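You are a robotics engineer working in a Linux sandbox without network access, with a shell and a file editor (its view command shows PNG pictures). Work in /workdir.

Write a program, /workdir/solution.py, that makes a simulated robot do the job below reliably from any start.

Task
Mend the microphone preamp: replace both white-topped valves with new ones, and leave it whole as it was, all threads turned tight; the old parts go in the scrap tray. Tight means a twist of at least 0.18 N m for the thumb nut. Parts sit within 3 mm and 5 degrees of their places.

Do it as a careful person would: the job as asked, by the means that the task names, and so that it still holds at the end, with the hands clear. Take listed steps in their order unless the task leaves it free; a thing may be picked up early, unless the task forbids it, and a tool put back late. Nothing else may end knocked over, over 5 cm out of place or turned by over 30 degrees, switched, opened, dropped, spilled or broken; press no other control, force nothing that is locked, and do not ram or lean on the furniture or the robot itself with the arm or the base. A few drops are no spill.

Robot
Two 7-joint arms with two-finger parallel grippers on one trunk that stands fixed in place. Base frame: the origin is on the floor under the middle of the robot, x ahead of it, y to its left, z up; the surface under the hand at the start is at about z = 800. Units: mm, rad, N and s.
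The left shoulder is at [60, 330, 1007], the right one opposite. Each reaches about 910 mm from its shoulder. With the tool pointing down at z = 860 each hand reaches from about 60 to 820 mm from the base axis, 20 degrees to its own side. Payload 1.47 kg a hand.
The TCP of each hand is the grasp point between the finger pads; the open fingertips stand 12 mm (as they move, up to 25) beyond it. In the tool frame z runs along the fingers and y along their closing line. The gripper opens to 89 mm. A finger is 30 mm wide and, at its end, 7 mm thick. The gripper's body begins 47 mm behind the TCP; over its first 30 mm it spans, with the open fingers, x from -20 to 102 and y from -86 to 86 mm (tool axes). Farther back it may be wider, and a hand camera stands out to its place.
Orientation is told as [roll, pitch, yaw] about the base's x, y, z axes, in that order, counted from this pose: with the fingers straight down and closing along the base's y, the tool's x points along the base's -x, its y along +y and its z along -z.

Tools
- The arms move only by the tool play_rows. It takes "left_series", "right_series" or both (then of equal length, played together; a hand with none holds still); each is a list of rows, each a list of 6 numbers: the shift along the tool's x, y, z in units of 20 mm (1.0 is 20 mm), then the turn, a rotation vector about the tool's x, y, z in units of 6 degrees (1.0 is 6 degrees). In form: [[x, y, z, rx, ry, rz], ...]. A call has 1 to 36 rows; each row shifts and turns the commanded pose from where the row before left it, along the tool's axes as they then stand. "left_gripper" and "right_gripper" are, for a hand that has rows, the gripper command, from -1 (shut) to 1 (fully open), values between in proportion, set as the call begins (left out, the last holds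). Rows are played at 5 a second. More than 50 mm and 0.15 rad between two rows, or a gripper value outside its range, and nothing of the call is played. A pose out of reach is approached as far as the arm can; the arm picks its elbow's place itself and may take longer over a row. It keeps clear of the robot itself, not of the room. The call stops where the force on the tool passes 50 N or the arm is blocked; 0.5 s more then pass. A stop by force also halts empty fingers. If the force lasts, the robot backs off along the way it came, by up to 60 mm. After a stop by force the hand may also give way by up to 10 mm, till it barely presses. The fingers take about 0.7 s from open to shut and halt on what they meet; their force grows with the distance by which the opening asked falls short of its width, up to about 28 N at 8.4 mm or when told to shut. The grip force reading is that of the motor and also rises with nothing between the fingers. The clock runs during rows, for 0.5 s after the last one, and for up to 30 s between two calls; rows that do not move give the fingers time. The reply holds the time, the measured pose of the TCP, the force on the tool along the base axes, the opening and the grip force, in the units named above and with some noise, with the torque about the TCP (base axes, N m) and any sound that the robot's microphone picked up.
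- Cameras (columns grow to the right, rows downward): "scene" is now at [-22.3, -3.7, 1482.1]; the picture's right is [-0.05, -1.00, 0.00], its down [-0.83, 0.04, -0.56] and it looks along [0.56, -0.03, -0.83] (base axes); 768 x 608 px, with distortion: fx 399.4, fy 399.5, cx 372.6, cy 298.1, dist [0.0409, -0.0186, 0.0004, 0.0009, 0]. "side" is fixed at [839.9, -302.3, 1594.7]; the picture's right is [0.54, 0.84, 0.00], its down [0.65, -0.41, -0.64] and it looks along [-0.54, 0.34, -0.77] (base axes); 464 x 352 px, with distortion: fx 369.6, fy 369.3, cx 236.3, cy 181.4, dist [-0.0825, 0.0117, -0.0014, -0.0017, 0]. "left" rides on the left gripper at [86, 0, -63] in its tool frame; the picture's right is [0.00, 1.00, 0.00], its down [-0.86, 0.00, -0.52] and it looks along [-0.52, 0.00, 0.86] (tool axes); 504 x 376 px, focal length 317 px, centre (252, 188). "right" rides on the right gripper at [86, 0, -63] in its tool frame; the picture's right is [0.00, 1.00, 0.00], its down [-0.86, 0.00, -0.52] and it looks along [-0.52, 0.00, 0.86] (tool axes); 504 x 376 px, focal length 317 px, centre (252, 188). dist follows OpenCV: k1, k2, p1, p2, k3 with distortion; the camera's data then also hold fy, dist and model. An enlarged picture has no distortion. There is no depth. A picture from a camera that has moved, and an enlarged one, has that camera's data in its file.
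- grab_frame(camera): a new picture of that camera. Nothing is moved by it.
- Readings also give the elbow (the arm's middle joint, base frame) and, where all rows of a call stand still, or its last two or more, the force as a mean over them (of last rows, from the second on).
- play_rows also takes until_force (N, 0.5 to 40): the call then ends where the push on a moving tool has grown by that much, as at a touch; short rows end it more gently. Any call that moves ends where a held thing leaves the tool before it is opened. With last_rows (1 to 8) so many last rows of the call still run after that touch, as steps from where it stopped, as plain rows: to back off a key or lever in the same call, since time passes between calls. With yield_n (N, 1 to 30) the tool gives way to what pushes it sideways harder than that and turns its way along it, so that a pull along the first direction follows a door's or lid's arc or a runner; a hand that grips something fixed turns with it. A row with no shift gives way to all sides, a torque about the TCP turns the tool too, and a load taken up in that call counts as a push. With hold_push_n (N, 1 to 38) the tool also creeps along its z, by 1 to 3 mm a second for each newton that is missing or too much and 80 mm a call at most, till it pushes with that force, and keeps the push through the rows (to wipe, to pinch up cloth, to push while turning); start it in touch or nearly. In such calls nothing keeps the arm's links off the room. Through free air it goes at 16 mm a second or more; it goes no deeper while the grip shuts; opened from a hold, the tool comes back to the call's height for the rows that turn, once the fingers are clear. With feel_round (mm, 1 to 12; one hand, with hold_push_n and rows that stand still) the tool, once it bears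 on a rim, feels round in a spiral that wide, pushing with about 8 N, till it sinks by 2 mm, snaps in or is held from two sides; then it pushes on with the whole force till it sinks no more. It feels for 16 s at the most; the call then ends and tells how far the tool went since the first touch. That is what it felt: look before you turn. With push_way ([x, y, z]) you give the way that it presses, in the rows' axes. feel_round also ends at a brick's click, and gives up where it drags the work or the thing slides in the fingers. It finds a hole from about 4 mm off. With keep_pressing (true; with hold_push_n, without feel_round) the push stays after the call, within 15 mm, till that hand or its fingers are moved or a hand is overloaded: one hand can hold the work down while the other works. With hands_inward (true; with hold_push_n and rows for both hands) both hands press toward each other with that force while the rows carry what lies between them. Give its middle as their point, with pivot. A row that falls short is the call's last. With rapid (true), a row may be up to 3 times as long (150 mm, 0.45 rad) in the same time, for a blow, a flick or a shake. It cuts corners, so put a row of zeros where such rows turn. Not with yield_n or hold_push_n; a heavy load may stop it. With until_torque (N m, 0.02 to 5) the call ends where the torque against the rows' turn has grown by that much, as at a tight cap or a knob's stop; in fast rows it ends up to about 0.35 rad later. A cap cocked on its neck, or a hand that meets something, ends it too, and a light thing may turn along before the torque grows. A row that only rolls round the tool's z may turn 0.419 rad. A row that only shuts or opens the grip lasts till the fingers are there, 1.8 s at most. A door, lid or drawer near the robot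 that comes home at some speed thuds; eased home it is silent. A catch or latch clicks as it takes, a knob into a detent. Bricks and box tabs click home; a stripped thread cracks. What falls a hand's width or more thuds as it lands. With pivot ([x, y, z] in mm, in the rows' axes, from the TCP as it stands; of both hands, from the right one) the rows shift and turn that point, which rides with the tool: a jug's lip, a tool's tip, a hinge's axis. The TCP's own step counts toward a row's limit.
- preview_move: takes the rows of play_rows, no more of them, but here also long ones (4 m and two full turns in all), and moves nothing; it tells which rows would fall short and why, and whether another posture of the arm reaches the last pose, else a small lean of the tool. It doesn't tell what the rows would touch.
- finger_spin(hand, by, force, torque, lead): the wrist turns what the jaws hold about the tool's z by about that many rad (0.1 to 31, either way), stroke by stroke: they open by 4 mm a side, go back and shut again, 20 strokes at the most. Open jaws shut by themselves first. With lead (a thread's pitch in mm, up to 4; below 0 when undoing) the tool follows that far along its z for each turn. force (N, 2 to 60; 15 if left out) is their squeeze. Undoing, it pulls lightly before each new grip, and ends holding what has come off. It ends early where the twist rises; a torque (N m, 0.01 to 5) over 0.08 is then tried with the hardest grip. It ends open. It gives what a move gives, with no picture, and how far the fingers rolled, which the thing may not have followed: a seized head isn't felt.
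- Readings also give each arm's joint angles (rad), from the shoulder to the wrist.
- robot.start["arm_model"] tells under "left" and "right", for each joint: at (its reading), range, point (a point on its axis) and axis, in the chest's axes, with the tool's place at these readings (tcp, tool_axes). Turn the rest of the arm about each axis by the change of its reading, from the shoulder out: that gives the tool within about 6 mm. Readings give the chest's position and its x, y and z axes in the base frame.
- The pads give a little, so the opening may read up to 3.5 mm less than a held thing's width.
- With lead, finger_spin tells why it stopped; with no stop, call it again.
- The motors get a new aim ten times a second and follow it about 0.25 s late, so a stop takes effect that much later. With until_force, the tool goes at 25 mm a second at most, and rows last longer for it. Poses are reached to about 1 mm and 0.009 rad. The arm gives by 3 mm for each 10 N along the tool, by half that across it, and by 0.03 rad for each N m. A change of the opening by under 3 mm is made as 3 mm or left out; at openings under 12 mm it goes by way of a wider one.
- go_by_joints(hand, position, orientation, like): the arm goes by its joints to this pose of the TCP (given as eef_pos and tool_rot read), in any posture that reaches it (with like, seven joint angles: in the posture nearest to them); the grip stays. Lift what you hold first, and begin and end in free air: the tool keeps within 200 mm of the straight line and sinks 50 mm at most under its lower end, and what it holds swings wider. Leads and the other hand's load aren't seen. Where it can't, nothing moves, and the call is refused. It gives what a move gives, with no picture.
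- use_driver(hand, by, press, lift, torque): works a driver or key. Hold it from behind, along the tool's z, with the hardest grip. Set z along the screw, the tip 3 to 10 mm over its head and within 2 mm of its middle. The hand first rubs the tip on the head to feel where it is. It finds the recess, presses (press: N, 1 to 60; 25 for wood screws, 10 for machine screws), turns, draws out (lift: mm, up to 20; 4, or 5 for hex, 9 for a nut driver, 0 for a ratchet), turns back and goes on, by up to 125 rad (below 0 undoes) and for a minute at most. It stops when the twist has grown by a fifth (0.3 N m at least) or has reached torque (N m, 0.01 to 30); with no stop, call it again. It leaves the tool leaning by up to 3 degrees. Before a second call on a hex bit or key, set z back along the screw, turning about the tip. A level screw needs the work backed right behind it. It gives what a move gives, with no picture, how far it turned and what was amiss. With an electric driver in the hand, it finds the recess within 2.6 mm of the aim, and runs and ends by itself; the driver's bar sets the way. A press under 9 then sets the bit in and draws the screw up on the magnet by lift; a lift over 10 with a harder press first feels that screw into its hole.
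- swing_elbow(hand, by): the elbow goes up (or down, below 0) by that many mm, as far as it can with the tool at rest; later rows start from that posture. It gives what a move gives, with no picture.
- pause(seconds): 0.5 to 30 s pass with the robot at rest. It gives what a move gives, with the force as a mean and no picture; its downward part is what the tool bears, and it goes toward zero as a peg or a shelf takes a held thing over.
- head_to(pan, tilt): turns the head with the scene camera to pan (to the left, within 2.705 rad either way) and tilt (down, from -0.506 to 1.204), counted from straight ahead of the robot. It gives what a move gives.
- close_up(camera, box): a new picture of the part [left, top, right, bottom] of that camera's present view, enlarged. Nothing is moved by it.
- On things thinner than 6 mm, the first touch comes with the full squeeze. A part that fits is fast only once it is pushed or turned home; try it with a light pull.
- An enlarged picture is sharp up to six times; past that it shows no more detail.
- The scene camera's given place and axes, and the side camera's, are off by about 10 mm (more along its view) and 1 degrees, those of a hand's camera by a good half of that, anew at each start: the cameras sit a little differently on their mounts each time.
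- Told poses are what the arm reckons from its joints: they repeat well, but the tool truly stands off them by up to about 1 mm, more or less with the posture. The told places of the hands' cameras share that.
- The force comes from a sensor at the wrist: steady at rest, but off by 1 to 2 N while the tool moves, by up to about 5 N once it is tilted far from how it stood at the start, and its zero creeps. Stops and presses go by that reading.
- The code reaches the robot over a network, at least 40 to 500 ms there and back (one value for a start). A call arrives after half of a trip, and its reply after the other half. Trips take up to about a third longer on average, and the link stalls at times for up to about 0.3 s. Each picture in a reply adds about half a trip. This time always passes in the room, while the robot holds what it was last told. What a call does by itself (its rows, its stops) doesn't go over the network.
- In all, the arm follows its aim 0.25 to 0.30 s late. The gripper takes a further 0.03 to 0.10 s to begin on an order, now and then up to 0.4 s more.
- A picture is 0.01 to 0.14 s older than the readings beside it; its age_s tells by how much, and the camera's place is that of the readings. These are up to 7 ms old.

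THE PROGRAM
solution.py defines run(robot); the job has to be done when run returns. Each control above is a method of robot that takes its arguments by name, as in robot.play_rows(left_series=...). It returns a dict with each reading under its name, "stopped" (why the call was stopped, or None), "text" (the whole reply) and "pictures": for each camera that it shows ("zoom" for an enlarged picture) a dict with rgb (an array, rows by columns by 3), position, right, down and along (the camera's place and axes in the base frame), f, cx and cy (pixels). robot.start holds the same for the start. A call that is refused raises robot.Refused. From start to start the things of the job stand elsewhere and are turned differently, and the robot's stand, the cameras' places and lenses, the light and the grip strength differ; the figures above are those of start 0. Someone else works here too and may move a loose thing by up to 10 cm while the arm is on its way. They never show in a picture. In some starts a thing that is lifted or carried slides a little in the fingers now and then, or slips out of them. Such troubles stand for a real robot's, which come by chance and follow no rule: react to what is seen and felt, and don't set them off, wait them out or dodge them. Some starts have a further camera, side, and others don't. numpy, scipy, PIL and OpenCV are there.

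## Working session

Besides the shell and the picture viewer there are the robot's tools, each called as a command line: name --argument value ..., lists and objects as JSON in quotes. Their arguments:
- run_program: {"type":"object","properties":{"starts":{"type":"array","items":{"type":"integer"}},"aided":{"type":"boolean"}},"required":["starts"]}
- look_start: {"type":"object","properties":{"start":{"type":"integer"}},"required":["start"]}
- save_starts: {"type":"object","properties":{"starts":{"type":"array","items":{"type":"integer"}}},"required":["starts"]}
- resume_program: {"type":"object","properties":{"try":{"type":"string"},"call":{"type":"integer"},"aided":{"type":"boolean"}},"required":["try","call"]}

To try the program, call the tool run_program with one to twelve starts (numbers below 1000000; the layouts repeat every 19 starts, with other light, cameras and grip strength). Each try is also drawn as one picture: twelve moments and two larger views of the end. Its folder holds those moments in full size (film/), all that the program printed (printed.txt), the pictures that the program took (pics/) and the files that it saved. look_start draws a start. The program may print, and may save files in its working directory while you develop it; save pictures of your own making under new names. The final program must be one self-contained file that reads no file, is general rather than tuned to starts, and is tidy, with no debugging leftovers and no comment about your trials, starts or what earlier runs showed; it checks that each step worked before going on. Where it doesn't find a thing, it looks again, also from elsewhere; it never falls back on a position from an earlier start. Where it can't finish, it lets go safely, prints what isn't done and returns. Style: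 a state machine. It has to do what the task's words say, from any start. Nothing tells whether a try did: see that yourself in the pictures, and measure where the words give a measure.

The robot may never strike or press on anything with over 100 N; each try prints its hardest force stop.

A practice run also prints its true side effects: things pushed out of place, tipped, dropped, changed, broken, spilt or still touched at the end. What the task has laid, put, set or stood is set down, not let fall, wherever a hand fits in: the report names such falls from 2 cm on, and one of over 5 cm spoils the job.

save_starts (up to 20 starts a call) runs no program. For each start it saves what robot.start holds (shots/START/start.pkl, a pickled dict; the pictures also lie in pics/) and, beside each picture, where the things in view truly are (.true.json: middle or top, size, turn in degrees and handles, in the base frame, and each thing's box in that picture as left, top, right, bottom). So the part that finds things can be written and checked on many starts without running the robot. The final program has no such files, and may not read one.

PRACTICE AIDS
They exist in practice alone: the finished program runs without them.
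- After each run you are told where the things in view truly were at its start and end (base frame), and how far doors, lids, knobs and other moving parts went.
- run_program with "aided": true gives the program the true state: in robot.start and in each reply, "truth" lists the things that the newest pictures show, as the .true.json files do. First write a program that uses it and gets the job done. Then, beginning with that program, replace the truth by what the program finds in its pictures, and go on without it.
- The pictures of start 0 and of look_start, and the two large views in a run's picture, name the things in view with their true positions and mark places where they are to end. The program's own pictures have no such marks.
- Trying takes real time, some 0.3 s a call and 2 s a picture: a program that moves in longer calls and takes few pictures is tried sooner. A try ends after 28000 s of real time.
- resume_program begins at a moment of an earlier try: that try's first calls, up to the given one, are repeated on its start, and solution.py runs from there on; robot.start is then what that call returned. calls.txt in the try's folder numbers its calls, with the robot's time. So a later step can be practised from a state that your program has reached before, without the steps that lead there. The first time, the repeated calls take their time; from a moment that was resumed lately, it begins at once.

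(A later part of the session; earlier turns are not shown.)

```bash
cd /workdir; cat src/a_base.py src/b_see.py
```

```text
"""Replace the white-topped valves of the microphone preamp.

The job is a state machine (class Job). Lengths are in mm, angles in rad, forces in N.
"""
import itertools
from collections import Counter
from contextlib import contextmanager, suppress
from dataclasses import dataclass, replace

import cv2
import numpy as np
from scipy import ndimage
from scipy.optimize import least_squares, minimize
from scipy.spatial.transform import Rotation

DEG = np.pi / 180
UP = np.array([0.0, 0.0, 1.0])
NO_POINTS = np.zeros((0, 3))

# Sizes of the things; the heights are counted from the floor.
TABLE = 800.0
CHASSIS_TOP = TABLE + 52
GUARD_SIZE = np.array([185.0, 51.0, 75.0])
GUARD_TOP = CHASSIS_TOP + GUARD_SIZE[2]
STUD_TOP = GUARD_TOP + 11
NUT_RADIUS, NUT_HEIGHT, NUT_PITCH = 13.5, 15.0, 1.0
NUT_TOP = GUARD_TOP + NUT_HEIGHT
VALVE_RADIUS, VALVE_LENGTH = 11.0, 60.0
VALVE_FOOT = CHASSIS_TOP + 2
VALVE_TOP = VALVE_FOOT + VALVE_LENGTH
SOCKET_TOP = VALVE_FOOT + 7.2
SOCKETS = (-69.0, -27.0, 27.0, 69.0)
TRAY_SIZE = np.array([125.0, 80.0, 30.0])
TRAY_FLOOR = TABLE + 3
HOLDER_SIZE = np.array([100.0, 45.0, 16.0])
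NUT_SIZE = np.array([2 * NUT_RADIUS, 2 * NUT_RADIUS, NUT_HEIGHT])
LYING_VALVE = np.array([VALVE_LENGTH, 2 * VALVE_RADIUS, 2 * VALVE_RADIUS])
STANDING_VALVE = LYING_VALVE[::-1]
NUT_CIRCLES, SOCKET_CIRCLES, GUARD_CIRCLES = (13.1, 3.5), (13.0, 6.8), (4.4,)
CLUTTER_TOP = TABLE + 66
STAND_FRONT = 216.0


# ---------------------------------------------------------------- geometry

def unit(vector):
    return np.asarray(vector, float) / np.linalg.norm(vector)


def wrap(angle, period=2 * np.pi):
    return (angle + period / 2) % period - period / 2


def heading(angle):
    return np.array([np.cos(angle), np.sin(angle), 0.0])


def bearing(vector):
    return float(np.arctan2(vector[1], vector[0]))


def at(place, z):
    return np.array([place[0], place[1], z], float)


def turn(rotvec):
    return Rotation.from_rotvec(rotvec).as_matrix()


def rotvec_of(matrix):
    return Rotation.from_matrix(matrix).as_rotvec()


def angle_between(axes, other):
    return float(np.linalg.norm(rotvec_of(axes.T @ other)))


def frame(z, x):
    """Axes with the given z, and their x as near as can be to the given one."""
    z = unit(z)
    x = unit(x - z * np.dot(x, z))
    return np.stack([x, np.cross(z, x), z], axis=1)


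def downward(side, lean=0.0, toward=0.0):
    """Tool axes: fingers down, camera on the given side, then the fingers leaned toward a bearing."""
    return turn(-lean * heading(toward + np.pi / 2)) @ frame(-UP, heading(side))


def circle(radius, z=0.0, count=36):
    angles = np.linspace(0, 2 * np.pi, count, endpoint=False)
    return np.stack([radius * np.cos(angles), radius * np.sin(angles), np.full(count, z)], axis=1)


def corners(size):
    """Corners of a box that stands on the origin."""
    return np.array(list(itertools.product((-0.5, 0.5), (-0.5, 0.5), (0.0, 1.0)))) * size


def lattice(size, step=12.0):
    """Points throughout a box that stands on the origin."""
    shares = [np.linspace(low, low + 1, int(np.ceil(length / step)) + 1) for low, length in zip((-0.5, -0.5, 0), size)]
    return np.array(list(itertools.product(*shares))) * size


@dataclass
class Spot:
    """Where a thing is on the bench, and how it is turned about the vertical."""
    x: float
    y: float
    yaw: float = 0.0

    @property
    def xy(self):
        return np.array([self.x, self.y])

    def turned_to(self, yaw):
        return Spot(self.x, self.y, yaw)

    def point(self, along=0.0, across=0.0, z=0.0):
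        return self.carry(np.array([along, across, z]))

    def carry(self, points):
        """From the thing's own axes to the base frame."""
        c, s = np.cos(self.yaw), np.sin(self.yaw)
        return points @ np.array([[c, s, 0], [-s, c, 0], [0, 0, 1]]) + [self.x, self.y, 0.0]

    def own(self, points):
        """From the base frame to the thing's own axes."""
        c, s = np.cos(self.yaw), np.sin(self.yaw)
        return (points - [self.x, self.y, 0.0]) @ np.array([[c, -s, 0], [s, c, 0], [0, 0, 1]])

    def gap(self, other):
        return float(np.linalg.norm(self.xy - other.xy))


class Grid:
    """A rectangle of the bench in square cells; the first index runs along x."""

    def __init__(self, low, high, step):
        self.low, self.step = np.array(low[:2], float), step
        self.x, self.y = np.meshgrid(np.arange(low[0], high[0], step), np.arange(low[1], high[1], step),
                                     indexing="ij")
        self.shape = self.x.shape

    @classmethod
    def around(cls, middle, reach, step):
        return cls(np.asarray(middle[:2]) - reach, np.asarray(middle[:2]) + reach + step / 2, step)

    def points(self, z):
        return np.stack([self.x, self.y, np.full(self.shape, z)], axis=-1)

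    def place(self, index):
        return self.low + np.asarray(index) * self.step

    def cells(self, points):
        index = np.rint((points[..., :2] - self.low) / self.step).astype(int)
        return index[..., 0].clip(0, self.shape[0] - 1), index[..., 1].clip(0, self.shape[1] - 1)

    def read(self, values, points):
        return values[self.cells(points)]

    def distance_from(self, marked):
        return ndimage.distance_transform_edt(~marked) * self.step if marked.any() else np.full(self.shape, 1e3)

    def offsets(self, reach):
        """The level offsets of a square kernel's cells from its middle."""
        count = int(np.ceil(reach / self.step))
        return np.stack(np.mgrid[-count:count + 1, -count:count + 1, 0:1], axis=-1)[:, :, 0] * self.step

    def disc(self, radius, hole=0.0):
        """A round kernel."""
        distance = np.linalg.norm(self.offsets(radius), axis=-1)
        return ((distance <= radius) & (distance >= hole)).astype(np.uint8)

    def beyond(self, size, yaw, reach):
        """A kernel that tells how far its cells lie outside a rectangle (below 0: inside)."""
        own = Spot(0, 0, yaw).own(self.offsets(np.linalg.norm(size[:2]) / 2 + 1.5 * reach))
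        return (abs(own) - size / 2)[..., :2].max(axis=-1)


class View:
    """A picture with its camera.

    The mount corrects the camera's place and turn, in its own axes; blinds are convex bodies in its way."""

    def __init__(self, picture, mount=np.zeros(6), blinds=()):
        self.picture, self.blinds = picture, list(blinds)
        self.rgb = np.asarray(picture["rgb"], np.float32)
        axes = np.stack([picture["right"], picture["down"], picture["along"]], axis=1)
        self.origin = picture["position"] + axes @ mount[:3]
        self.axes = axes @ turn(mount[3:])
        self.focal = np.array([picture["f"], picture.get("fy", picture["f"])], float)
        self.centre = np.array([picture["cx"], picture["cy"]], float)
        self.dist = picture.get("dist")

    def project(self, points):
        local = (np.asarray(points, float) - self.origin) @ self.axes
        flat = local[..., :2] / np.maximum(local[..., 2:], 1.0)
        if self.dist is not None:
            k1, k2, p1, p2, k3 = self.dist
            x, y = flat[..., 0], flat[..., 1]
            r2 = np.minimum(x * x + y * y, 2.0)
            gain = 1 + k1 * r2 + k2 * r2 ** 2 + k3 * r2 ** 3
            flat = np.stack([x * gain + 2 * p1 * x * y + p2 * (r2 + 2 * x * x),
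                             y * gain + p1 * (r2 + 2 * y * y) + 2 * p2 * x * y], axis=-1)
        return flat * self.focal + self.centre - 0.5

    def covers(self, points, border=2):
        pixels = self.project(points)
        return ((pixels >= border) & (pixels <= np.array(self.rgb.shape[1::-1]) - 1 - border)).all(axis=-1)

    def pixel_size(self, point):
        return np.linalg.norm(point - self.origin) / self.focal[0]

    def sample(self, points, image=None):
        """The picture (or an image of its size) at a two-dimensional array of points."""
        pixels = self.project(points).astype(np.float32)
        return cv2.remap(self.rgb if image is None else image, pixels[..., 0], pixels[..., 1],
                         cv2.INTER_LINEAR, borderMode=cv2.BORDER_REPLICATE)

    def plan(self, grid, z):
        """The picture as a plan of the level at height z."""
        points = grid.points(z)
        ratio = grid.step / self.pixel_size(points[grid.shape[0] // 2, grid.shape[1] // 2])
        return self.sample(points, cv2.GaussianBlur(self.rgb, (0, 0), 0.4 * ratio) if ratio > 1.5 else None)

    def onto(self, points, z):
        """Where the lines of sight through the points meet the level at height z."""
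        rays = points - self.origin
        return self.origin + rays * ((z - self.origin[2]) / rays[..., 2:])

    def shadow(self, grid, body, z):
        """The cells at height z that a convex body hides."""
        body = body[body[:, 2] < self.origin[2] - 10]
        mask = np.zeros(grid.shape, np.uint8)
        if len(body) > 2:
            cells = np.clip((self.onto(body, z)[:, 1::-1] - grid.low[::-1]) / grid.step, -2e4, 2e4)
            cv2.fillConvexPoly(mask, cv2.convexHull(np.rint(cells).astype(np.int32)), 1)
        return mask > 0

    def shows(self, grid, z, bodies=()):
        """The cells at height z that are in the picture, and hidden neither by blinds nor by these bodies."""
        cells = self.covers(grid.points(z))
        for body in [*self.blinds, *bodies]:
            cells &= ~self.shadow(grid, body, z)
        return cells


# ---------------------------------------------------------------- seeing

GUARD_SHOWS = 0.8


def ramp(values, low, high):
    return np.clip((values - low) / (high - low), 0, 1).astype(np.float32)


def brightness(rgb):
    return rgb.mean(axis=-1) + 4


def yellowness(rgb):
    """Near 1 on brass and wood; near 0 on grey, red and orange."""
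    red, green, blue = np.moveaxis(rgb + 6, -1, 0)
    return ramp((green - blue) / green, 0.15, 0.35) * ramp(green / red, 0.52, 0.62) * ramp(red / green, 0.98, 1.08)


def brassiness(rgb):
    """Yellow, or the white and lemon of brass that glares."""
    red, green, blue = np.moveaxis(rgb, -1, 0)
    return np.maximum(yellowness(rgb), ramp(np.minimum(red, green), 195, 220))


def redness(rgb):
    red, green, blue = np.moveaxis(rgb + 6, -1, 0)
    return ramp(red / np.maximum(green, blue), 1.4, 2.0) * ramp(blue / green, 0.55, 0.7)


def woodiness(rgb):
    """The holder's wood and its white label, in a picture scaled so that the bench is 100."""
    red, green, blue = np.moveaxis(rgb + 4, -1, 0)
    wood = ramp((red - blue) / red, 0.22, 0.36) * ramp(green / red, 0.55, 0.65) * ramp(red, 70, 100)
    label = ramp(np.minimum(red, blue), 125, 145)
    return cv2.morphologyEx(np.maximum(wood, label), cv2.MORPH_CLOSE, np.ones((3, 3)))


def darkness(rgb):
    """The guard's dark grey, in a picture scaled so that the bench is 100."""
    return ramp(-rgb.max(axis=-1), -68, -52)


def mean_in(image, kernel):
    return cv2.filter2D(image.astype(np.float32), -1, (kernel / kernel.sum()).astype(np.float32),
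                        borderType=cv2.BORDER_REPLICATE)


def peak(image):
    return np.unravel_index(np.argmax(image), image.shape)


def descend(cost, start, step):
    simplex = start + np.vstack([np.zeros(len(start)), np.eye(len(start)) * step])
    return minimize(cost, start, method="Nelder-Mead", options=dict(initial_simplex=simplex, xatol=0.05, fatol=5e-4))


def outline(view, body, spot, count=120):
    """Points on the edge of a convex body as the view shows it, and the ways out from them.

    The points are in the body's axes, the ways out are level and in the base frame."""
    flat = view.onto(spot.carry(body), body[:, 2].max())
    hull = cv2.convexHull(flat[:, :2].astype(np.float32), returnPoints=False).ravel()
    following = np.roll(hull, -1)
    sides = flat[following] - flat[hull]
    lengths = np.linalg.norm(sides, axis=1)
    ends = np.cumsum(lengths)
    run = (np.arange(count) + 0.5) * ends[-1] / count
    side = np.searchsorted(ends, run)
    share = (1 - (ends[side] - run) / lengths[side])[:, None]
    points = body[hull[side]] * (1 - share) + body[following[side]] * share
    return points, np.cross(sides[side], UP) / lengths[side, None]


def fit_outline(view, image, body, spot, widths=(5.0, 2.5, 1.0)):
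    """Shift and turn a convex body till its outline lies where the image falls off."""
    size = np.linalg.norm(body[:, :2], axis=1).max()
    pixel = view.pixel_size(spot.point(z=body[:, 2].max()))
    for width in np.maximum(widths, 1.2 * pixel):
        smooth = cv2.GaussianBlur(image, (0, 0), width / pixel)
        points, outward = outline(view, body, spot)

        def moved(change, start=spot):
            return Spot(start.x + change[0], start.y + change[1], start.yaw + change[2] / size)

        def rise(change):
            edge = moved(change).carry(points)
            both = view.project(np.stack([edge + outward * width, edge - outward * width]))
            outer, inner = ndimage.map_coordinates(smooth, [both[..., 1], both[..., 0]], order=1, mode="nearest")
            return float((outer - inner).mean())

        spot = moved(descend(rise, np.zeros(3), width).x)
    return spot


def find_circle(view, near, radii, reach):
    """Level circles round one middle, within reach of a point and at its height.

    Gives their spot, and how well the picture's edges follow them (1 is all the way round)."""
    step = max(max(radii) / 40, 0.5 * view.pixel_size(near))
    grid = Grid.around(near, reach + max(radii) + 2, step)
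    light = cv2.GaussianBlur(np.log(brightness(view.plan(grid, near[2]))), (0, 0), 1.8)
    slope = np.stack(np.gradient(light), axis=-1) @ [1, 1j]
    grain = slope ** 2 / (abs(slope) ** 2 + (3 * np.median(abs(slope))) ** 2 + 1e-9)
    offsets = grid.offsets(max(radii) + 2) @ [1, 1j, 0]
    weight = sum(np.exp(-((abs(offsets) - radius) / (2 * step)) ** 2) / np.sqrt(radius) for radius in radii)
    kernel = weight / weight.sum() * np.exp(2j * np.angle(offsets))
    score = sum(cv2.filter2D(np.float32(part(grain)), -1, np.float32(part(kernel))) for part in (np.real, np.imag))
    score *= np.linalg.norm(grid.points(near[2]) - near, axis=-1) < reach
    labels, _ = ndimage.label(score >= 0.85 * score.max())
    crown = (score - 0.85 * score.max() + 1e-6) * (labels == labels[peak(score)])
    return Spot(*grid.place(ndimage.center_of_mass(crown))), float(score.max())


def spot_nut(view, grid, foot, allowed=True):
    """The most nut-like patch on the grid: brass, as wide as the nut, with nothing yellow round it."""
    z = foot + NUT_HEIGHT
    rgb = view.plan(grid, z)
    brass = brassiness(rgb) * view.covers(grid.points(z))
    score = mean_in(brass, grid.disc(12, 5)) - 2 * mean_in(yellowness(rgb), grid.disc(24, 19))
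    light = brightness(rgb)
    if foot > TABLE:
        score *= ramp(mean_in(light, grid.disc(12, 5)) / mean_in(light, grid.disc(23, 17)), 1.0, 1.5)
    else:
        score -= mean_in(brass, grid.disc(24, 19))
    index = peak(score * allowed)
    return Spot(*grid.place(index)) if (score * allowed)[index] > 0.4 else None


def find_nut(view, near, reach, foot):
    """The nut's axis, if the nut stands at that height within reach of a place."""
    spot = spot_nut(view, Grid.around(near, reach, 1.0), foot)
    if spot is None:
        return None
    spot, roundness = find_circle(view, spot.point(z=foot + NUT_HEIGHT), NUT_CIRCLES, 7)
    return spot if roundness > 0.35 else None


def edge_strength(view, log_rgb, spot, size, z):
    """How clearly the long edges of a level rectangle show."""
    along = np.linspace(-0.48, 0.48, 48) * size[0]
    strength = 0.0
    for side in (-0.5, 0.5):
        lines = [np.stack([along, np.full(48, side * size[1] + off), np.full(48, z)], axis=1) for off in (-1.2, 1.2)]
        first, second = view.sample(spot.carry(np.array(lines)), log_rgb)
        strength += np.tanh(np.linalg.norm((first - second).reshape(6, 8, 3).mean(axis=1), axis=1) / 0.4).mean()
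    return strength


def find_guard_turn(view, hole, z=GUARD_TOP, span=np.pi / 2):
    """The spot of the guard's hole, turned within a span till it fits the guard's edges; and how clear these are."""
    blur = max(0.7, 0.6 / view.pixel_size(hole.point(z=z)))
    log_rgb = cv2.GaussianBlur(np.log(view.rgb + 8), (0, 0), blur)
    spots = [hole.turned_to(hole.yaw + change) for change in np.arange(-span, span, 0.2 * DEG)]
    strength = ndimage.gaussian_filter1d([edge_strength(view, log_rgb, spot, GUARD_SIZE, z) for spot in spots], 2)
    return spots[np.argmax(strength)], float(strength.max())


def read_socket(view, socket):
    """Whether a socket is empty, or holds an old valve (white top) or a sound one; the view is from above."""
    if find_circle(view, socket.point(z=SOCKET_TOP), SOCKET_CIRCLES, 6)[1] > 0.66:
        return "empty"
    chassis = np.array([[(along, across, CHASSIS_TOP) for along in range(-12, 13, 2)] for across in (-24, 24)])
    dome = np.array([circle(radius, VALVE_TOP - drop) for radius, drop in ((3, 5), (5, 6), (7, 7), (8.5, 9))])
    ground, top = (brightness(view.sample(socket.carry(points))) for points in (chassis, dome))
    return "old" if np.percentile(top, 25) > 1.2 * np.median(ground) else "sound"


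def read_tray(view, tray):
    """Points 2 mm apart on what lies in the red tray, and how many valves would cover as much."""
    points = tray.carry(Grid(8 - TRAY_SIZE / 2, TRAY_SIZE / 2 - 7, 2.0).points(TRAY_FLOOR + 10))
    grid = Grid.around(tray.xy, TRAY_SIZE[0], 2.0)
    covered = grid.read(view.shows(grid, TRAY_FLOOR + 10), points) & (redness(view.sample(points)) < 0.3)
    return points[large_patches(covered, 25)], int(np.ceil((4 * covered.sum() - 300) / 880))


def bare_bench(view, grid, open_cells):
    """Those of the open cells in which the view shows the bench's even grey."""
    log_rgb = cv2.GaussianBlur(np.log(view.plan(grid, TABLE) + 6), (0, 0), 1.6 / grid.step)
    light = log_rgb.mean(axis=-1)
    tint = log_rgb - light[..., None]
    slope = np.linalg.norm(np.gradient(log_rgb, grid.step, axis=(0, 1)), axis=(0, 3)) / np.sqrt(3)
    even = open_cells & (slope < 0.018) & (np.linalg.norm(tint, axis=-1) < 0.25)
    if even.sum() < 50:
        return even
    typical = even & (light >= np.median(light[even]))
    change = light - np.median(light[typical])
    return (even & (np.linalg.norm(tint - np.median(tint[typical], axis=0), axis=-1) < 0.09)
            & (change > -0.7) & (change < 0.3))


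def large_patches(mask, cells):
    labels, _ = ndimage.label(mask)
    return mask & (np.bincount(labels.ravel()) >= cells)[labels]


def find_box(looks, grid, size, allowed=True):
    """A box that stands on the bench, or None. A look is a view and an image of the box's colour in it."""
    z = TABLE + size[2]
    best = (0.9, None)
    for view, image in looks:
        signed = (2 * view.sample(grid.points(z), image) - 1) * view.shows(grid, z)
        for yaw in np.arange(0, np.pi, 6 * DEG):
            beyond = grid.beyond(size, yaw, 14)
            score = (mean_in(signed, beyond < -1) - mean_in(signed, (beyond > 2) & (beyond < 14))) * allowed
            if score.max() > best[0]:
                best = (score.max(), (view, image, Spot(*grid.place(peak(score)), yaw)))
    if best[1] is None:
        return None
    view, image, spot = best[1]
    return fit_outline(view, image, corners(size) + UP * TABLE, spot)


def spot_valves(view, grid, bare, allowed):
    """Spots at which something as large as a lying valve breaks the bare bench."""
    light = np.log(brightness(view.plan(grid, TABLE + VALVE_RADIUS)))
    weight = cv2.GaussianBlur(bare.astype(np.float32), (0, 0), 12 / grid.step)
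    bench = cv2.GaussianBlur(light * bare, (0, 0), 12 / grid.step) / (weight + 1e-6)
    other = ramp(cv2.dilate(abs(light - bench), np.ones((2, 2))), 0.1, 0.45) * (allowed & ~bare & (weight > 0.02))
    scores = []
    yaws = np.arange(0, np.pi, 10 * DEG)
    for yaw in yaws:
        beyond = grid.beyond(LYING_VALVE - [4, 0, 0], yaw, 11)
        rim = (beyond > 3) & (beyond < 11)
        scores.append((mean_in(other, beyond < -3) - 1.3 * mean_in(other, rim)) * ramp(mean_in(bare, rim), 0.1, 0.3))
    score, found = np.max(scores, axis=0), []
    while score.max() > 0.45:
        index = peak(score)
        found.append(Spot(*grid.place(index), yaws[np.argmax([each[index] for each in scores])]))
        along, across = np.moveaxis(abs(found[-1].own(grid.points(0))[..., :2]), -1, 0)
        score[(along < 45) & (across < 20)] = 0
    return found


def valve_marks():
    """What a valve shows, as pairs of points of which the second is the lighter one.

    A point is (from the pins' ends, sideways, toward the viewer). Gives the pairs, and for each the weight of its
    contrast, the weight of a contrast either way, and whether it tells that the top is dark."""
    heights = np.linspace(42.5, 57.5, 12)
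    radii = np.interp(heights, [42, 48, 52, 55, 56, 60], [11, 11, 9.2, 5.5, 2.6, 0])
    slopes = np.arctan(-np.gradient(radii, heights))
    dome = [[(height + gap * np.sin(slope), side * (radius + gap * np.cos(slope)), 0) for gap in (-1.2, 1.2)]
            for height, radius, slope in zip(heights, radii, slopes) for side in (-1, 1)]
    collar = [[(height, side * across, 5.5) for height in (44.5, 36)] for side in (-1, 1) for across in (8, 9, 10)]
    micas = [[(height + step, 9.6 * np.sin(arc), 9.6 * np.cos(arc)) for step in (off, 0)]
             for height in (15.0, 39.3) for arc in np.linspace(-1.1, 1.1, 9) for off in (-1.6, 1.6)]
    anode, glass = ([[(height, side * (radius + gap), 0) for gap in (-1.2, 1.2)]
                     for height in np.linspace(18, 36, 8) for side in (-1, 1)] for radius in (6.0, VALVE_RADIUS))
    plain = [[(height, side * (across + gap), 0) for gap in (-0.8, 0.8)] for side in (-1, 1)
             for height, across in ((0, 8), (0, 10), (2, 9), (3, 10.5), (4.5, 9), (-3.6, 2), (-3.6, 4), (-6, 1))]
    ends = [[(54.3 - height, side * across, 0), (height, side * across, 0)] for side in (-1, 1)
            for height, across in ((-3, 1), (-3, 2), (-1, 4), (-1, 5.5), (8, 9), (11, 9.5))]
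    parts = [(dome, 0.28, 0, 1), (collar, 0.12, 0, 1), (ends, 0.1, 0, 1), (micas, 0.35, 0, 0), (anode, 0.15, 0, 0),
             (glass, 0.1, 0, 0), (plain, 0, -0.15, 0)]
    return (np.concatenate([part[0] for part in parts]),
            *np.array([(signed / len(pairs), either / len(pairs), top) for pairs, signed, either, top in parts
                       for _ in pairs]).T)


VALVE_PAIRS, VALVE_SIGNED, VALVE_EITHER, VALVE_DARK = valve_marks()


def valve_match(view, log_light, middles, ways, white=False):
    """How well valves with these middles, and these ways from pins to top, match the picture (1 is very well)."""
    sideways = np.cross(ways, view.origin - middles)
    sideways /= np.linalg.norm(sideways, axis=-1, keepdims=True)
    axes = np.stack([ways, sideways, np.cross(sideways, ways)], axis=1)
    points = middles[:, None] + (VALVE_PAIRS.reshape(-1, 3) - [VALVE_LENGTH / 2, 0, 0]) @ axes
    pixels = view.project(points)
    light = ndimage.map_coordinates(log_light, [pixels[..., 1], pixels[..., 0]], order=1, mode="nearest")
    contrast = np.tanh((light[:, 1::2] - light[:, ::2]) / 0.3)
    return contrast @ (VALVE_SIGNED * (1 - 2 * white * VALVE_DARK)) + abs(contrast) @ VALVE_EITHER


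def valve_light(view, point, blur):
    return cv2.GaussianBlur(np.log(brightness(view.rgb) + 6), (0, 0), max(0.5, blur / view.pixel_size(point)))


def find_valve(view, near, reach=6.0, sweep=12 * DEG, white=False):
    """A lying valve close to a spot, either way round. Gives its spot (yaw: from pins to top) and its match."""
    z = TABLE + VALVE_RADIUS

    def match(log_light, poses):
        poses = np.atleast_2d(poses)
        yaws = near.yaw + poses[:, 2] / 25
        return valve_match(view, log_light, near.carry(np.c_[poses[:, :2], np.full(len(poses), z)]),
                           np.stack([np.cos(yaws), np.sin(yaws), 0 * yaws], axis=1), white)

    rough, sharp = (valve_light(view, near.point(z=z), blur) for blur in (0.7, 0.4))
    results = []
    for flip in (0, np.pi):
        poses = np.array(list(itertools.product(np.arange(-reach - 3, reach + 3.1, 1.0),
                                                np.arange(-reach, reach + 0.1, 1.5),
                                                25 * (flip + np.arange(-sweep, sweep + 0.01, 4 * DEG)))))
        rough_match = np.concatenate([match(rough, some) for some in np.array_split(poses, 20)])
        results += [descend(lambda pose: -match(sharp, pose)[0], start, 0.7)
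                    for start in poses[np.argsort(-rough_match)[:3]]]
    best = min(results, key=lambda result: result.fun)
    return Spot(*near.point(*best.x[:2])[:2], wrap(near.yaw + best.x[2] / 25)), -best.fun
```

```bash
cd /workdir; cat src/c_hand.py src/d_bench.py
```

```text
# ---------------------------------------------------------------- the hands

CAMERA = np.array([86.0, 0.0, -63.0])
SIGHT = np.array([-0.5175, 0.0, 0.8557])
LEVEL_LEAN = 31.2 * DEG
FULL_OPENING = 88.9
WRIST = 247.0
STILL = [0.0] * 6


class Trouble(Exception):
    """A step did not work out; the job may try it again."""


class Missing(Trouble):
    """A thing is not where it was taken to be."""

    def __init__(self, name, what="is not where it was"):
        super().__init__(f"the {name} {what}")
        self.name = name


class Link:
    """The robot, and its newest reply."""

    def __init__(self, robot):
        self.robot = robot
        self.reply = robot.start

    def call(self, control, **arguments):
        try:
            self.reply = getattr(self.robot, control)(**arguments)
        except self.robot.Refused as refusal:
            raise Trouble(f"{control} was refused: {refusal}") from None
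        return self.reply

    def picture(self, camera, box=None):
        if box is None:
            return self.robot.grab_frame(camera=camera)["pictures"][camera]
        return self.robot.close_up(camera=camera, box=box)["pictures"]["zoom"]


def fingertip(opening):
    """How far the fingertips stand beyond the TCP."""
    return float(np.interp(opening, [0, 22, 33, 44, 58, 71, 89], [25, 25.8, 25.6, 24.3, 22.1, 19.1, 13]))


def finger_points(opening, side):
    """Points on one finger and its links, in the tool's axes; the lowest lie closest together."""
    tip, inner = fingertip(opening), opening / 2
    points = []
    for height in (0, 5, 10, 15, 22, 30, 40, 52):
        thickness = np.interp(height, [0, 9, 14, 35, 52], [7, 7, 13, 13, 19])
        points += [(x, side * y, tip - height) for x in np.linspace(-15, 15, 11 if height < 16 else 5)
                   for y in (inner, inner + thickness)]
    knuckle = np.array([62 + 0.36 * (opening - 22), -45])
    for y, z in [*np.linspace([inner + 19, tip - 52], knuckle, 5)[1:], knuckle - [0, 20]]:
        points += [(x, side * y, z) for x in (-15, 0, 15)]
    return np.array(points)


def body_points():
    """Points on the gripper's body, the box on its back, the camera with its bracket, and the wrist."""
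    boxes = [((48, 108, 33), 0, -80), ((72, 106, 70), 0, -150), ((30, 40, 42), -48, -119),
             ((36, 36, 45), 88, -95), ((40, 20, 40), 55, -125)]
    return np.vstack([lattice(np.array(size), 14) + (x, 0, z) for size, x, z in boxes]
                     + [circle(50, z, 16) for z in range(-165, -310, -20)])


BODY_POINTS = body_points()


def hand_points(opening):
    return np.vstack([finger_points(opening, -1), finger_points(opening, 1), BODY_POINTS])


def sight_pose(target, distance, axes):
    """The place of the TCP from which the hand's camera looks at the target."""
    return target - axes @ (SIGHT * distance + CAMERA)


class Hand:
    """One arm. It keeps count of its commanded pose, from which all rows go on.

    Its mount is its camera's error, its bias is how far off it reckons its own place."""

    def __init__(self, link, name):
        self.link, self.name = link, name
        start = link.robot.start
        model = start["arm_model"][name]
        self.shoulder = np.array(start["chest position"]) + model["point"][0]
        self.roll_sign = -np.sign(np.dot(model["axis"][6], model["tool_axes"][2]))
        self.mount, self.bias = np.zeros(6), np.zeros(3)
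        self.place, self.axes = self.measured()

    def read(self, reading):
        return np.array(self.link.reply[f"{self.name}_{reading}"], float)

    @property
    def opening(self):
        return float(self.read("gripper_width"))

    def measured(self):
        turned = Rotation.from_euler("xyz", self.read("tool_rot")).as_matrix()
        return self.read("eef_pos") - self.bias, turned @ downward(np.pi)

    def sync(self):
        self.place, self.axes = self.measured()

    def outward(self, place):
        return bearing(place[:2] - self.shoulder[:2])

    def stance(self, place, axes):
        """How far the wrist is from the shoulder, and how far its last joint is from the middle of its range."""
        to_shoulder = self.shoulder - (place - WRIST * axes[:, 2])
        along = to_shoulder @ axes[:, 2]
        across = to_shoulder - along * axes[:, 2]
        stretch = np.hypot(along, np.linalg.norm(across) - 76)
        to_elbow = to_shoulder * 0.55 + UP * np.sqrt(max(325 ** 2 - stretch ** 2 / 4, 0)) * 0.5
        return stretch, float(np.arctan2(-to_elbow @ axes[:, 1], -to_elbow @ axes[:, 0]))

    def reaches(self, place, axes, farthest=636):
        stretch, roll = self.stance(place, axes)
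        return 230 < stretch < farthest and abs(roll) < 155 * DEG

    def eased(self, place, axes):
        """The pose, leaned outward as little as it takes to reach it."""
        hinge = -heading(self.outward(place) + np.pi / 2)
        options = [turn(hinge * lean) @ axes for lean in np.arange(0, 46, 2) * DEG]
        return place, next((each for each in options if self.stance(place, each)[0] < 630), axes)

    def angles(self, place, axes, roll=None):
        """The camera's side and the lean, counted so that the last joint stays within its range."""
        swing = np.cross(-UP, axes[:, 2])
        swing *= np.arccos(np.clip(-axes[2, 2], -1, 1)) / max(np.linalg.norm(swing), 1e-9)
        roll = self.stance(place, axes)[1] if roll is None else roll
        expected = self.outward(place - WRIST * axes[:, 2]) + roll
        return np.array([expected + wrap(bearing(turn(-swing) @ axes[:, 0]) - expected), swing[0], swing[1]])

    def path(self, poses, step=45.0, sweep=0.14):
        """Legs of evenly spaced poses, from the commanded pose through the given ones."""
        place = self.place
        angles = self.angles(place, self.axes, self.roll_sign * self.read("joint angles")[6])
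        legs = []
        for goal, axes in poses:
            change = self.angles(goal, axes) - angles
            if abs(wrap(change[0])) < 10 * DEG and np.linalg.norm(goal - place) < 100:
                change[0] = wrap(change[0])
            turning = abs(change[0]) + np.linalg.norm(change[1:])
            count = int(max(1, np.ceil(np.linalg.norm(goal - place) / step), np.ceil(turning / sweep)))
            leg = []
            for share in np.arange(1, count + 1) / count:
                side, *swing = angles + change * share
                leg.append((place + (goal - place) * share, turn([*swing, 0.0]) @ downward(side)))
            legs.append(leg)
            place, angles = goal, angles + change
        return legs

    def rows(self, poses):
        place, axes, rows = self.place, self.axes, []
        for goal, goal_axes in poses:
            rows.append([*map(float, axes.T @ (goal - place) / 20),
                         *map(float, rotvec_of(axes.T @ goal_axes) / (6 * DEG))])
            place, axes = goal, goal_axes
        return rows

    def play(self, rows, opening=None, **options):
        if opening is not None:
            options[f"{self.name}_gripper"] = float(np.clip(2 * opening / FULL_OPENING - 1, -1, 1))
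        return self.link.call("play_rows", **{f"{self.name}_series": rows}, **options)

    def mind_elbow(self):
        """Keep the elbow off the trunk, and the right one turned in, clear of the shelf on the wall."""
        line = unit(self.place - WRIST * self.axes[:, 2] - self.shoulder)
        elbow = self.read("elbow") - self.shoulder
        elbow, up = elbow - line * (elbow @ line), UP - line * line[2]
        swivel = np.arctan2(elbow @ np.cross(up, line), elbow @ up)
        if abs(swivel) > 62 * DEG or (self.name == "right" and 3 * DEG < swivel < 28 * DEG):
            rise = np.linalg.norm(elbow) * np.linalg.norm(up) * (np.cos(44 * DEG) - np.cos(swivel))
            if abs(rise) > 10:
                self.link.call("swing_elbow", hand=self.name, by=float(rise))
                self.sync()

    def is_at(self, place, axes, slack):
        now, now_axes = self.measured()
        return np.linalg.norm(now - place) < 6 * slack and angle_between(now_axes, axes) < 3 * DEG * slack

    def follow(self, poses, opening=None, step=45.0, slack=1.0):
        """Go through free air by way of the poses; a last stretch that falls short is tried once more."""
        for goals in (poses, poses[-1:]):
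            way = [pose for leg in self.path(goals, step) for pose in leg + leg[-1:]]
            for part in np.array_split(np.arange(len(way)), np.ceil(len(way) / 7) if step > 20 else 1):
                stopped = self.play(self.rows([way[index] for index in part]), opening)["stopped"]
                if stopped:
                    self.sync()
                    raise Trouble(f"the {self.name} hand was stopped: {stopped}")
                self.place, self.axes = way[part[-1]]
                if part[-1] < len(way) - 1:
                    self.mind_elbow()
            if self.is_at(*poses[-1], slack):
                return
            self.sync()
            self.mind_elbow()
        raise Trouble(f"the {self.name} hand fell short of its aim")

    def go(self, place, axes=None, opening=None, step=45.0):
        self.follow([(place, self.axes if axes is None else axes)], opening, step)

    def settle(self, place, axes=None, opening=None, step=45.0):
        """Go, and take up what the arm misses by."""
        axes = self.axes if axes is None else axes
        self.go(place, axes, opening, step)
        if np.linalg.norm(self.measured()[0] - place) > 0.3:
            self.sync()
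            self.go(place, axes)

    def creep(self, goal, force, slowly):
        length = np.linalg.norm(goal - self.place)
        slowly = min(slowly, length)
        marks = np.r_[np.linspace(0, length - slowly, int(np.ceil((length - slowly) / 3.5)) + 1)[1:],
                      np.linspace(length - slowly, length, int(np.ceil(slowly / 0.6)) + 1)[1:]]
        rows = self.rows([(self.place + (goal - self.place) * mark / length, self.axes) for mark in marks])
        for first in range(0, len(rows), 36):
            if self.play(rows[first:first + 36], until_force=force)["stopped"]:
                self.sync()
                return True
        self.place = goal
        return False

    def feel(self, goal, force=2.5, slowly=0.0):
        """Go straight toward the goal, the last mm slowly, till the tool is pushed against. Tells whether it is.

        The force reading jumps at times, so a touch counts only if it comes again at the same place."""
        way, touched_at = unit(goal - self.place), None
        while self.creep(goal, force, slowly):
            if touched_at is not None and (self.place - touched_at) @ way < 1.0:
                return True
            if (goal - self.place) @ way < 1.5:
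                return False
            touched_at, slowly = self.place, np.inf
        return False

    def press(self, rows, force, **options):
        """Play rows while pushing down, then take the push off. Gives the height under the push, and the reply."""
        down = -self.axes[2]
        reply = self.play(rows, hold_push_n=force, push_way=list(map(float, down)), **options)
        height = self.measured()[0][2]
        for _ in range(4):
            push = self.read("force")[2]
            if push < 2:
                break
            self.play([[*map(float, -0.42 * push * down / 20), 0.0, 0.0, 0.0], STILL, STILL])
        self.sync()
        return height, reply

    def blinds(self):
        """What stands in the camera's way, in the tool's axes."""
        swelling = corners(np.full(3, 8.0)) - 4 * UP
        return [(finger_points(self.opening, side)[:-9, None] + swelling).reshape(-1, 3) for side in (-1, 1)]

    def view(self, target=None, reach=None):
        """A picture by the hand's camera; with a target, enlarged to the part within reach of it."""
        place, axes = self.measured()
        blinds = [body @ axes.T + place for body in self.blinds()]
        picture = self.link.picture(self.name, None if target is None else self.box_round(target, reach))
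        return View(dict(picture, position=picture["position"] - self.bias), self.mount, blinds)

    def box_round(self, target, reach):
        place, axes = self.measured()
        whole = dict(self.link.robot.start["pictures"][self.name], position=place + axes @ CAMERA,
                     right=axes[:, 1], down=axes @ np.cross(SIGHT, [0, 1, 0]), along=axes @ SIGHT)
        view = View(whole, self.mount)
        size = np.array(view.rgb.shape[1::-1], float)
        half = size / 2 * np.clip(2 * reach / view.pixel_size(target) / size[1], 1 / 6, 1)
        middle = np.clip(view.project(target), half, size - half)
        return [int(round(side)) for side in (*(middle - half), *(middle + half))]


def fit_mount(sightings, guess):
    """The camera's error on its mount, and the nut's place, from sightings of the nut's top.

    A sighting is (picture, line of sight in the camera's axes, expected error in mm)."""
    def misses(values):
        out = [values[:3] / 6, values[3:6] / (0.7 * DEG), [(values[8] - NUT_TOP) / 0.7]]
        for picture, ray, error in sightings:
            view = View(picture, values[:6])
            out.append((view.onto(view.origin + view.axes @ ray, values[8]) - values[6:])[:2] / error)
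        return np.concatenate(out)

    best = least_squares(misses, np.r_[np.zeros(6), guess.xy, NUT_TOP], loss="soft_l1", f_scale=2,
                         x_scale=[1, 1, 1, 0.01, 0.01, 0.01, 1, 1, 1])
    return best.x[:6], Spot(*best.x[6:8]), best.fun[7:]


# ---------------------------------------------------------------- the bench

@dataclass(eq=False)
class Thing:
    """A box that stands for a thing, or for a part of one."""
    name: str
    size: np.ndarray
    spot: Spot
    foot: float = TABLE

    @property
    def top(self):
        return self.spot.point(z=self.foot + self.size[2])

    def raised(self, by):
        return replace(self, foot=self.foot + by)

    def shifted(self, by):
        return replace(self, spot=Spot(*(self.spot.xy + by[:2]), self.spot.yaw))

    def corners(self, margin=0.0):
        return self.spot.carry(corners(self.size + [2 * margin, 2 * margin, 0]) + UP * self.foot)

    def points(self):
        return self.spot.carry(lattice(self.size) + UP * self.foot)

    def distance(self, points):
        beyond = abs(self.spot.own(points) - UP * (self.foot + self.size[2] / 2)) - self.size / 2
        outside = np.linalg.norm(np.maximum(beyond, 0), axis=-1)
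        if self.name != "tray":
            return outside
        from_wall = -beyond[..., :2].max(axis=-1) - 3
        return np.where(from_wall > 0, np.hypot(from_wall, outside), outside)

    def level_distance(self, points):
        return np.linalg.norm(np.maximum(abs(self.spot.own(points)) - self.size / 2, 0)[..., :2], axis=-1)


def lying_valve(view, near, name):
    """The new or stray valve that lies close to a spot, and how well it matches the picture."""
    spot, match = find_valve(view, near, 8.0, 20 * DEG, white=name == "stray valve")
    return Thing(name, LYING_VALVE, spot), match


class Bench:
    """What is known of the preamp, of the loose things on and round it, and of the room between them."""

    def __init__(self):
        self.stud = Spot(450.0, 0.0)
        self.sockets = dict.fromkeys(SOCKETS, "unseen")
        self.things = []
        self.scrap = NO_POINTS
        self.grid = self.top = self.free = self.clutter = self.from_clutter = None

    def all(self, name):
        return [thing for thing in self.things if thing.name == name]

    def one(self, name):
        if not self.all(name):
            raise Missing(name, "is not in sight")
        return self.all(name)[0]

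    def forget(self, *names):
        self.things = [thing for thing in self.things if thing.name not in names]

    @contextmanager
    def supposing(self, thing, moved):
        """The bench as it would be with a thing moved."""
        things, self.things = self.things, [other for other in self.things if other is not thing] + [moved]
        try:
            yield
        finally:
            self.things = things

    def on_preamp(self, name, size, along=0.0, across=0.0, foot=CHASSIS_TOP):
        return Thing(name, np.array(size, float), Spot(*self.stud.point(along, across)[:2], self.stud.yaw), foot)

    def preamp(self):
        parts = [self.on_preamp("chassis", (232, 132, 52), across=-30, foot=TABLE),
                 *(self.on_preamp("knob", (24, 12, 38), along, 41, TABLE) for along in (-86, 86)),
                 self.on_preamp("transformers", (210, 55, 62), across=-65),
                 self.on_preamp("stud", (5, 5, STUD_TOP - CHASSIS_TOP))]
        return parts + [self.on_preamp("seated valve", STANDING_VALVE, along, foot=VALVE_FOOT)
                        for along, content in self.sockets.items() if content != "empty"]

    def clearance(self, points, but=None):
        """How far the points are from all things but one; what is low down is left to the touch."""
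        gap = min(thing.distance(points).min() for thing in self.preamp() + self.things if thing is not but)
        if self.grid is None:
            return gap
        high = points[points[:, 2] > TABLE + 25]
        above = np.maximum(high[:, 2] - CLUTTER_TOP, 0)
        return min(gap, np.hypot(self.grid.read(self.from_clutter, high), above).min(initial=gap))

    def room_for(self, size, keep_free):
        """For each cell, how ill it suits a thing of that size: it is bare, and best away from all else."""
        grid, points = self.grid, self.grid.points(TABLE)
        free = self.free & (self.from_clutter > 20)
        free &= grid.x > min(thing.corners()[:, 0].min() for thing in self.preamp() + self.things)
        for thing in self.preamp() + self.things:
            free &= thing.level_distance(points) > 3
        wanted = np.zeros(grid.shape, bool)
        wanted[grid.cells(keep_free[keep_free[:, 2] < TABLE + size[2] + 20])] = True
        cost = sum(weight * np.maximum(reach - grid.distance_from(cells), 0) ** 2
                   for cells, reach, weight in ((~free, 20, 0.3), (~self.top, 35, 0.1), (wanted, 40, 0.15)))
        return np.where(grid.distance_from(~free) > 3, cost, np.inf).astype(np.float32)

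    def read(self, views, lacking, white):
        """Make out the bare bench, and the lacking things, in views from above. Gives spots that may hold a valve."""
        grid = self.grid = Grid((STAND_FRONT, self.stud.y - 220), (960, self.stud.y + 320), 2.0)
        solids = [thing.corners(1) for thing in self.preamp() + self.all("guard")]
        shown = [view.shows(grid, TABLE, solids) for view in views]
        bares = [bare_bench(view, grid, cells) for view, cells in zip(views, shown)]
        bare = large_patches(np.any(bares, axis=0), 800)
        top = np.maximum.accumulate(np.maximum.accumulate(bare, axis=0)[:, ::-1], axis=1)[:, ::-1]
        near_top = cv2.dilate(top.astype(np.uint8), grid.disc(14)) > 0
        self.top = top
        self.clutter = top & ~self.filled(bare) & np.any(shown, axis=0)
        overhead = [grid.read(cells, view.onto(grid.points(TABLE + 35), TABLE)) for view, cells in zip(views, bares)]
        self.free = self.filled(bare) & self.filled(np.any(overhead, axis=0))
        self.read_boxes(views, bares, lacking)
        if "nut" in lacking:
            self.read_nut(views)
        self.sort_out_clutter()
        return self.likely_valves(views, bares, [cells & near_top for cells in shown], white)

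    def filled(self, cells):
        return cv2.morphologyEx(cells.astype(np.uint8), cv2.MORPH_CLOSE, self.grid.disc(4)) > 0

    def sort_out_clutter(self):
        """Clutter is what stands on the bench and is none of the known things; under these the bench is free."""
        for thing in self.preamp() + self.things:
            near = thing.level_distance(self.grid.points(TABLE)) <= 14
            self.clutter &= ~near
            if thing in self.things and thing.foot == TABLE:
                self.free |= near & self.top
        self.from_clutter = self.grid.distance_from(cv2.erode(self.clutter.astype(np.uint8), self.grid.disc(6)) > 0)

    def beside_preamp(self):
        return self.top & (self.preamp()[0].level_distance(self.grid.points(TABLE)) > 10)

    def read_boxes(self, views, bares, lacking):
        balanced = [(view, view.rgb * 100 / np.median(view.plan(self.grid, TABLE)[bare], axis=0))
                    for view, bare in zip(views, bares) if bare.any()]
        for name, size, colour in (("tray", TRAY_SIZE, redness), ("holder", HOLDER_SIZE, woodiness),
                                   ("guard", GUARD_SIZE, darkness)):
            if name in lacking:
                spot = find_box([(view, colour(rgb)) for view, rgb in balanced], self.grid, size, self.beside_preamp())
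                if spot is not None:
                    self.things.append(Thing(name, size, spot.turned_to(wrap(spot.yaw, np.pi))))

    def read_nut(self, views):
        for view in views:
            spot = spot_nut(view, self.grid, TABLE, self.beside_preamp())
            spot = spot and find_nut(view, spot.xy, 20, TABLE)
            if spot is not None and not self.all("nut"):
                self.things.append(Thing("nut", NUT_SIZE, spot))

    def likely_valves(self, views, bares, shown, white):
        found, spots = [], []
        for view, bare, cells in zip(views, bares, shown):
            cells = cells & view.shows(self.grid, TABLE + VALVE_RADIUS, [thing.corners(1) for thing in self.things])
            found += [find_valve(view, spot, white=each) for spot in spot_valves(view, self.grid, bare, cells)
                      for each in {False, white}]
        for spot, match in sorted(found, key=lambda pair: -pair[1]):
            if match > 0.25 and all(spot.gap(other) > 20 for other in spots):
                spots.append(spot)
        return spots
```

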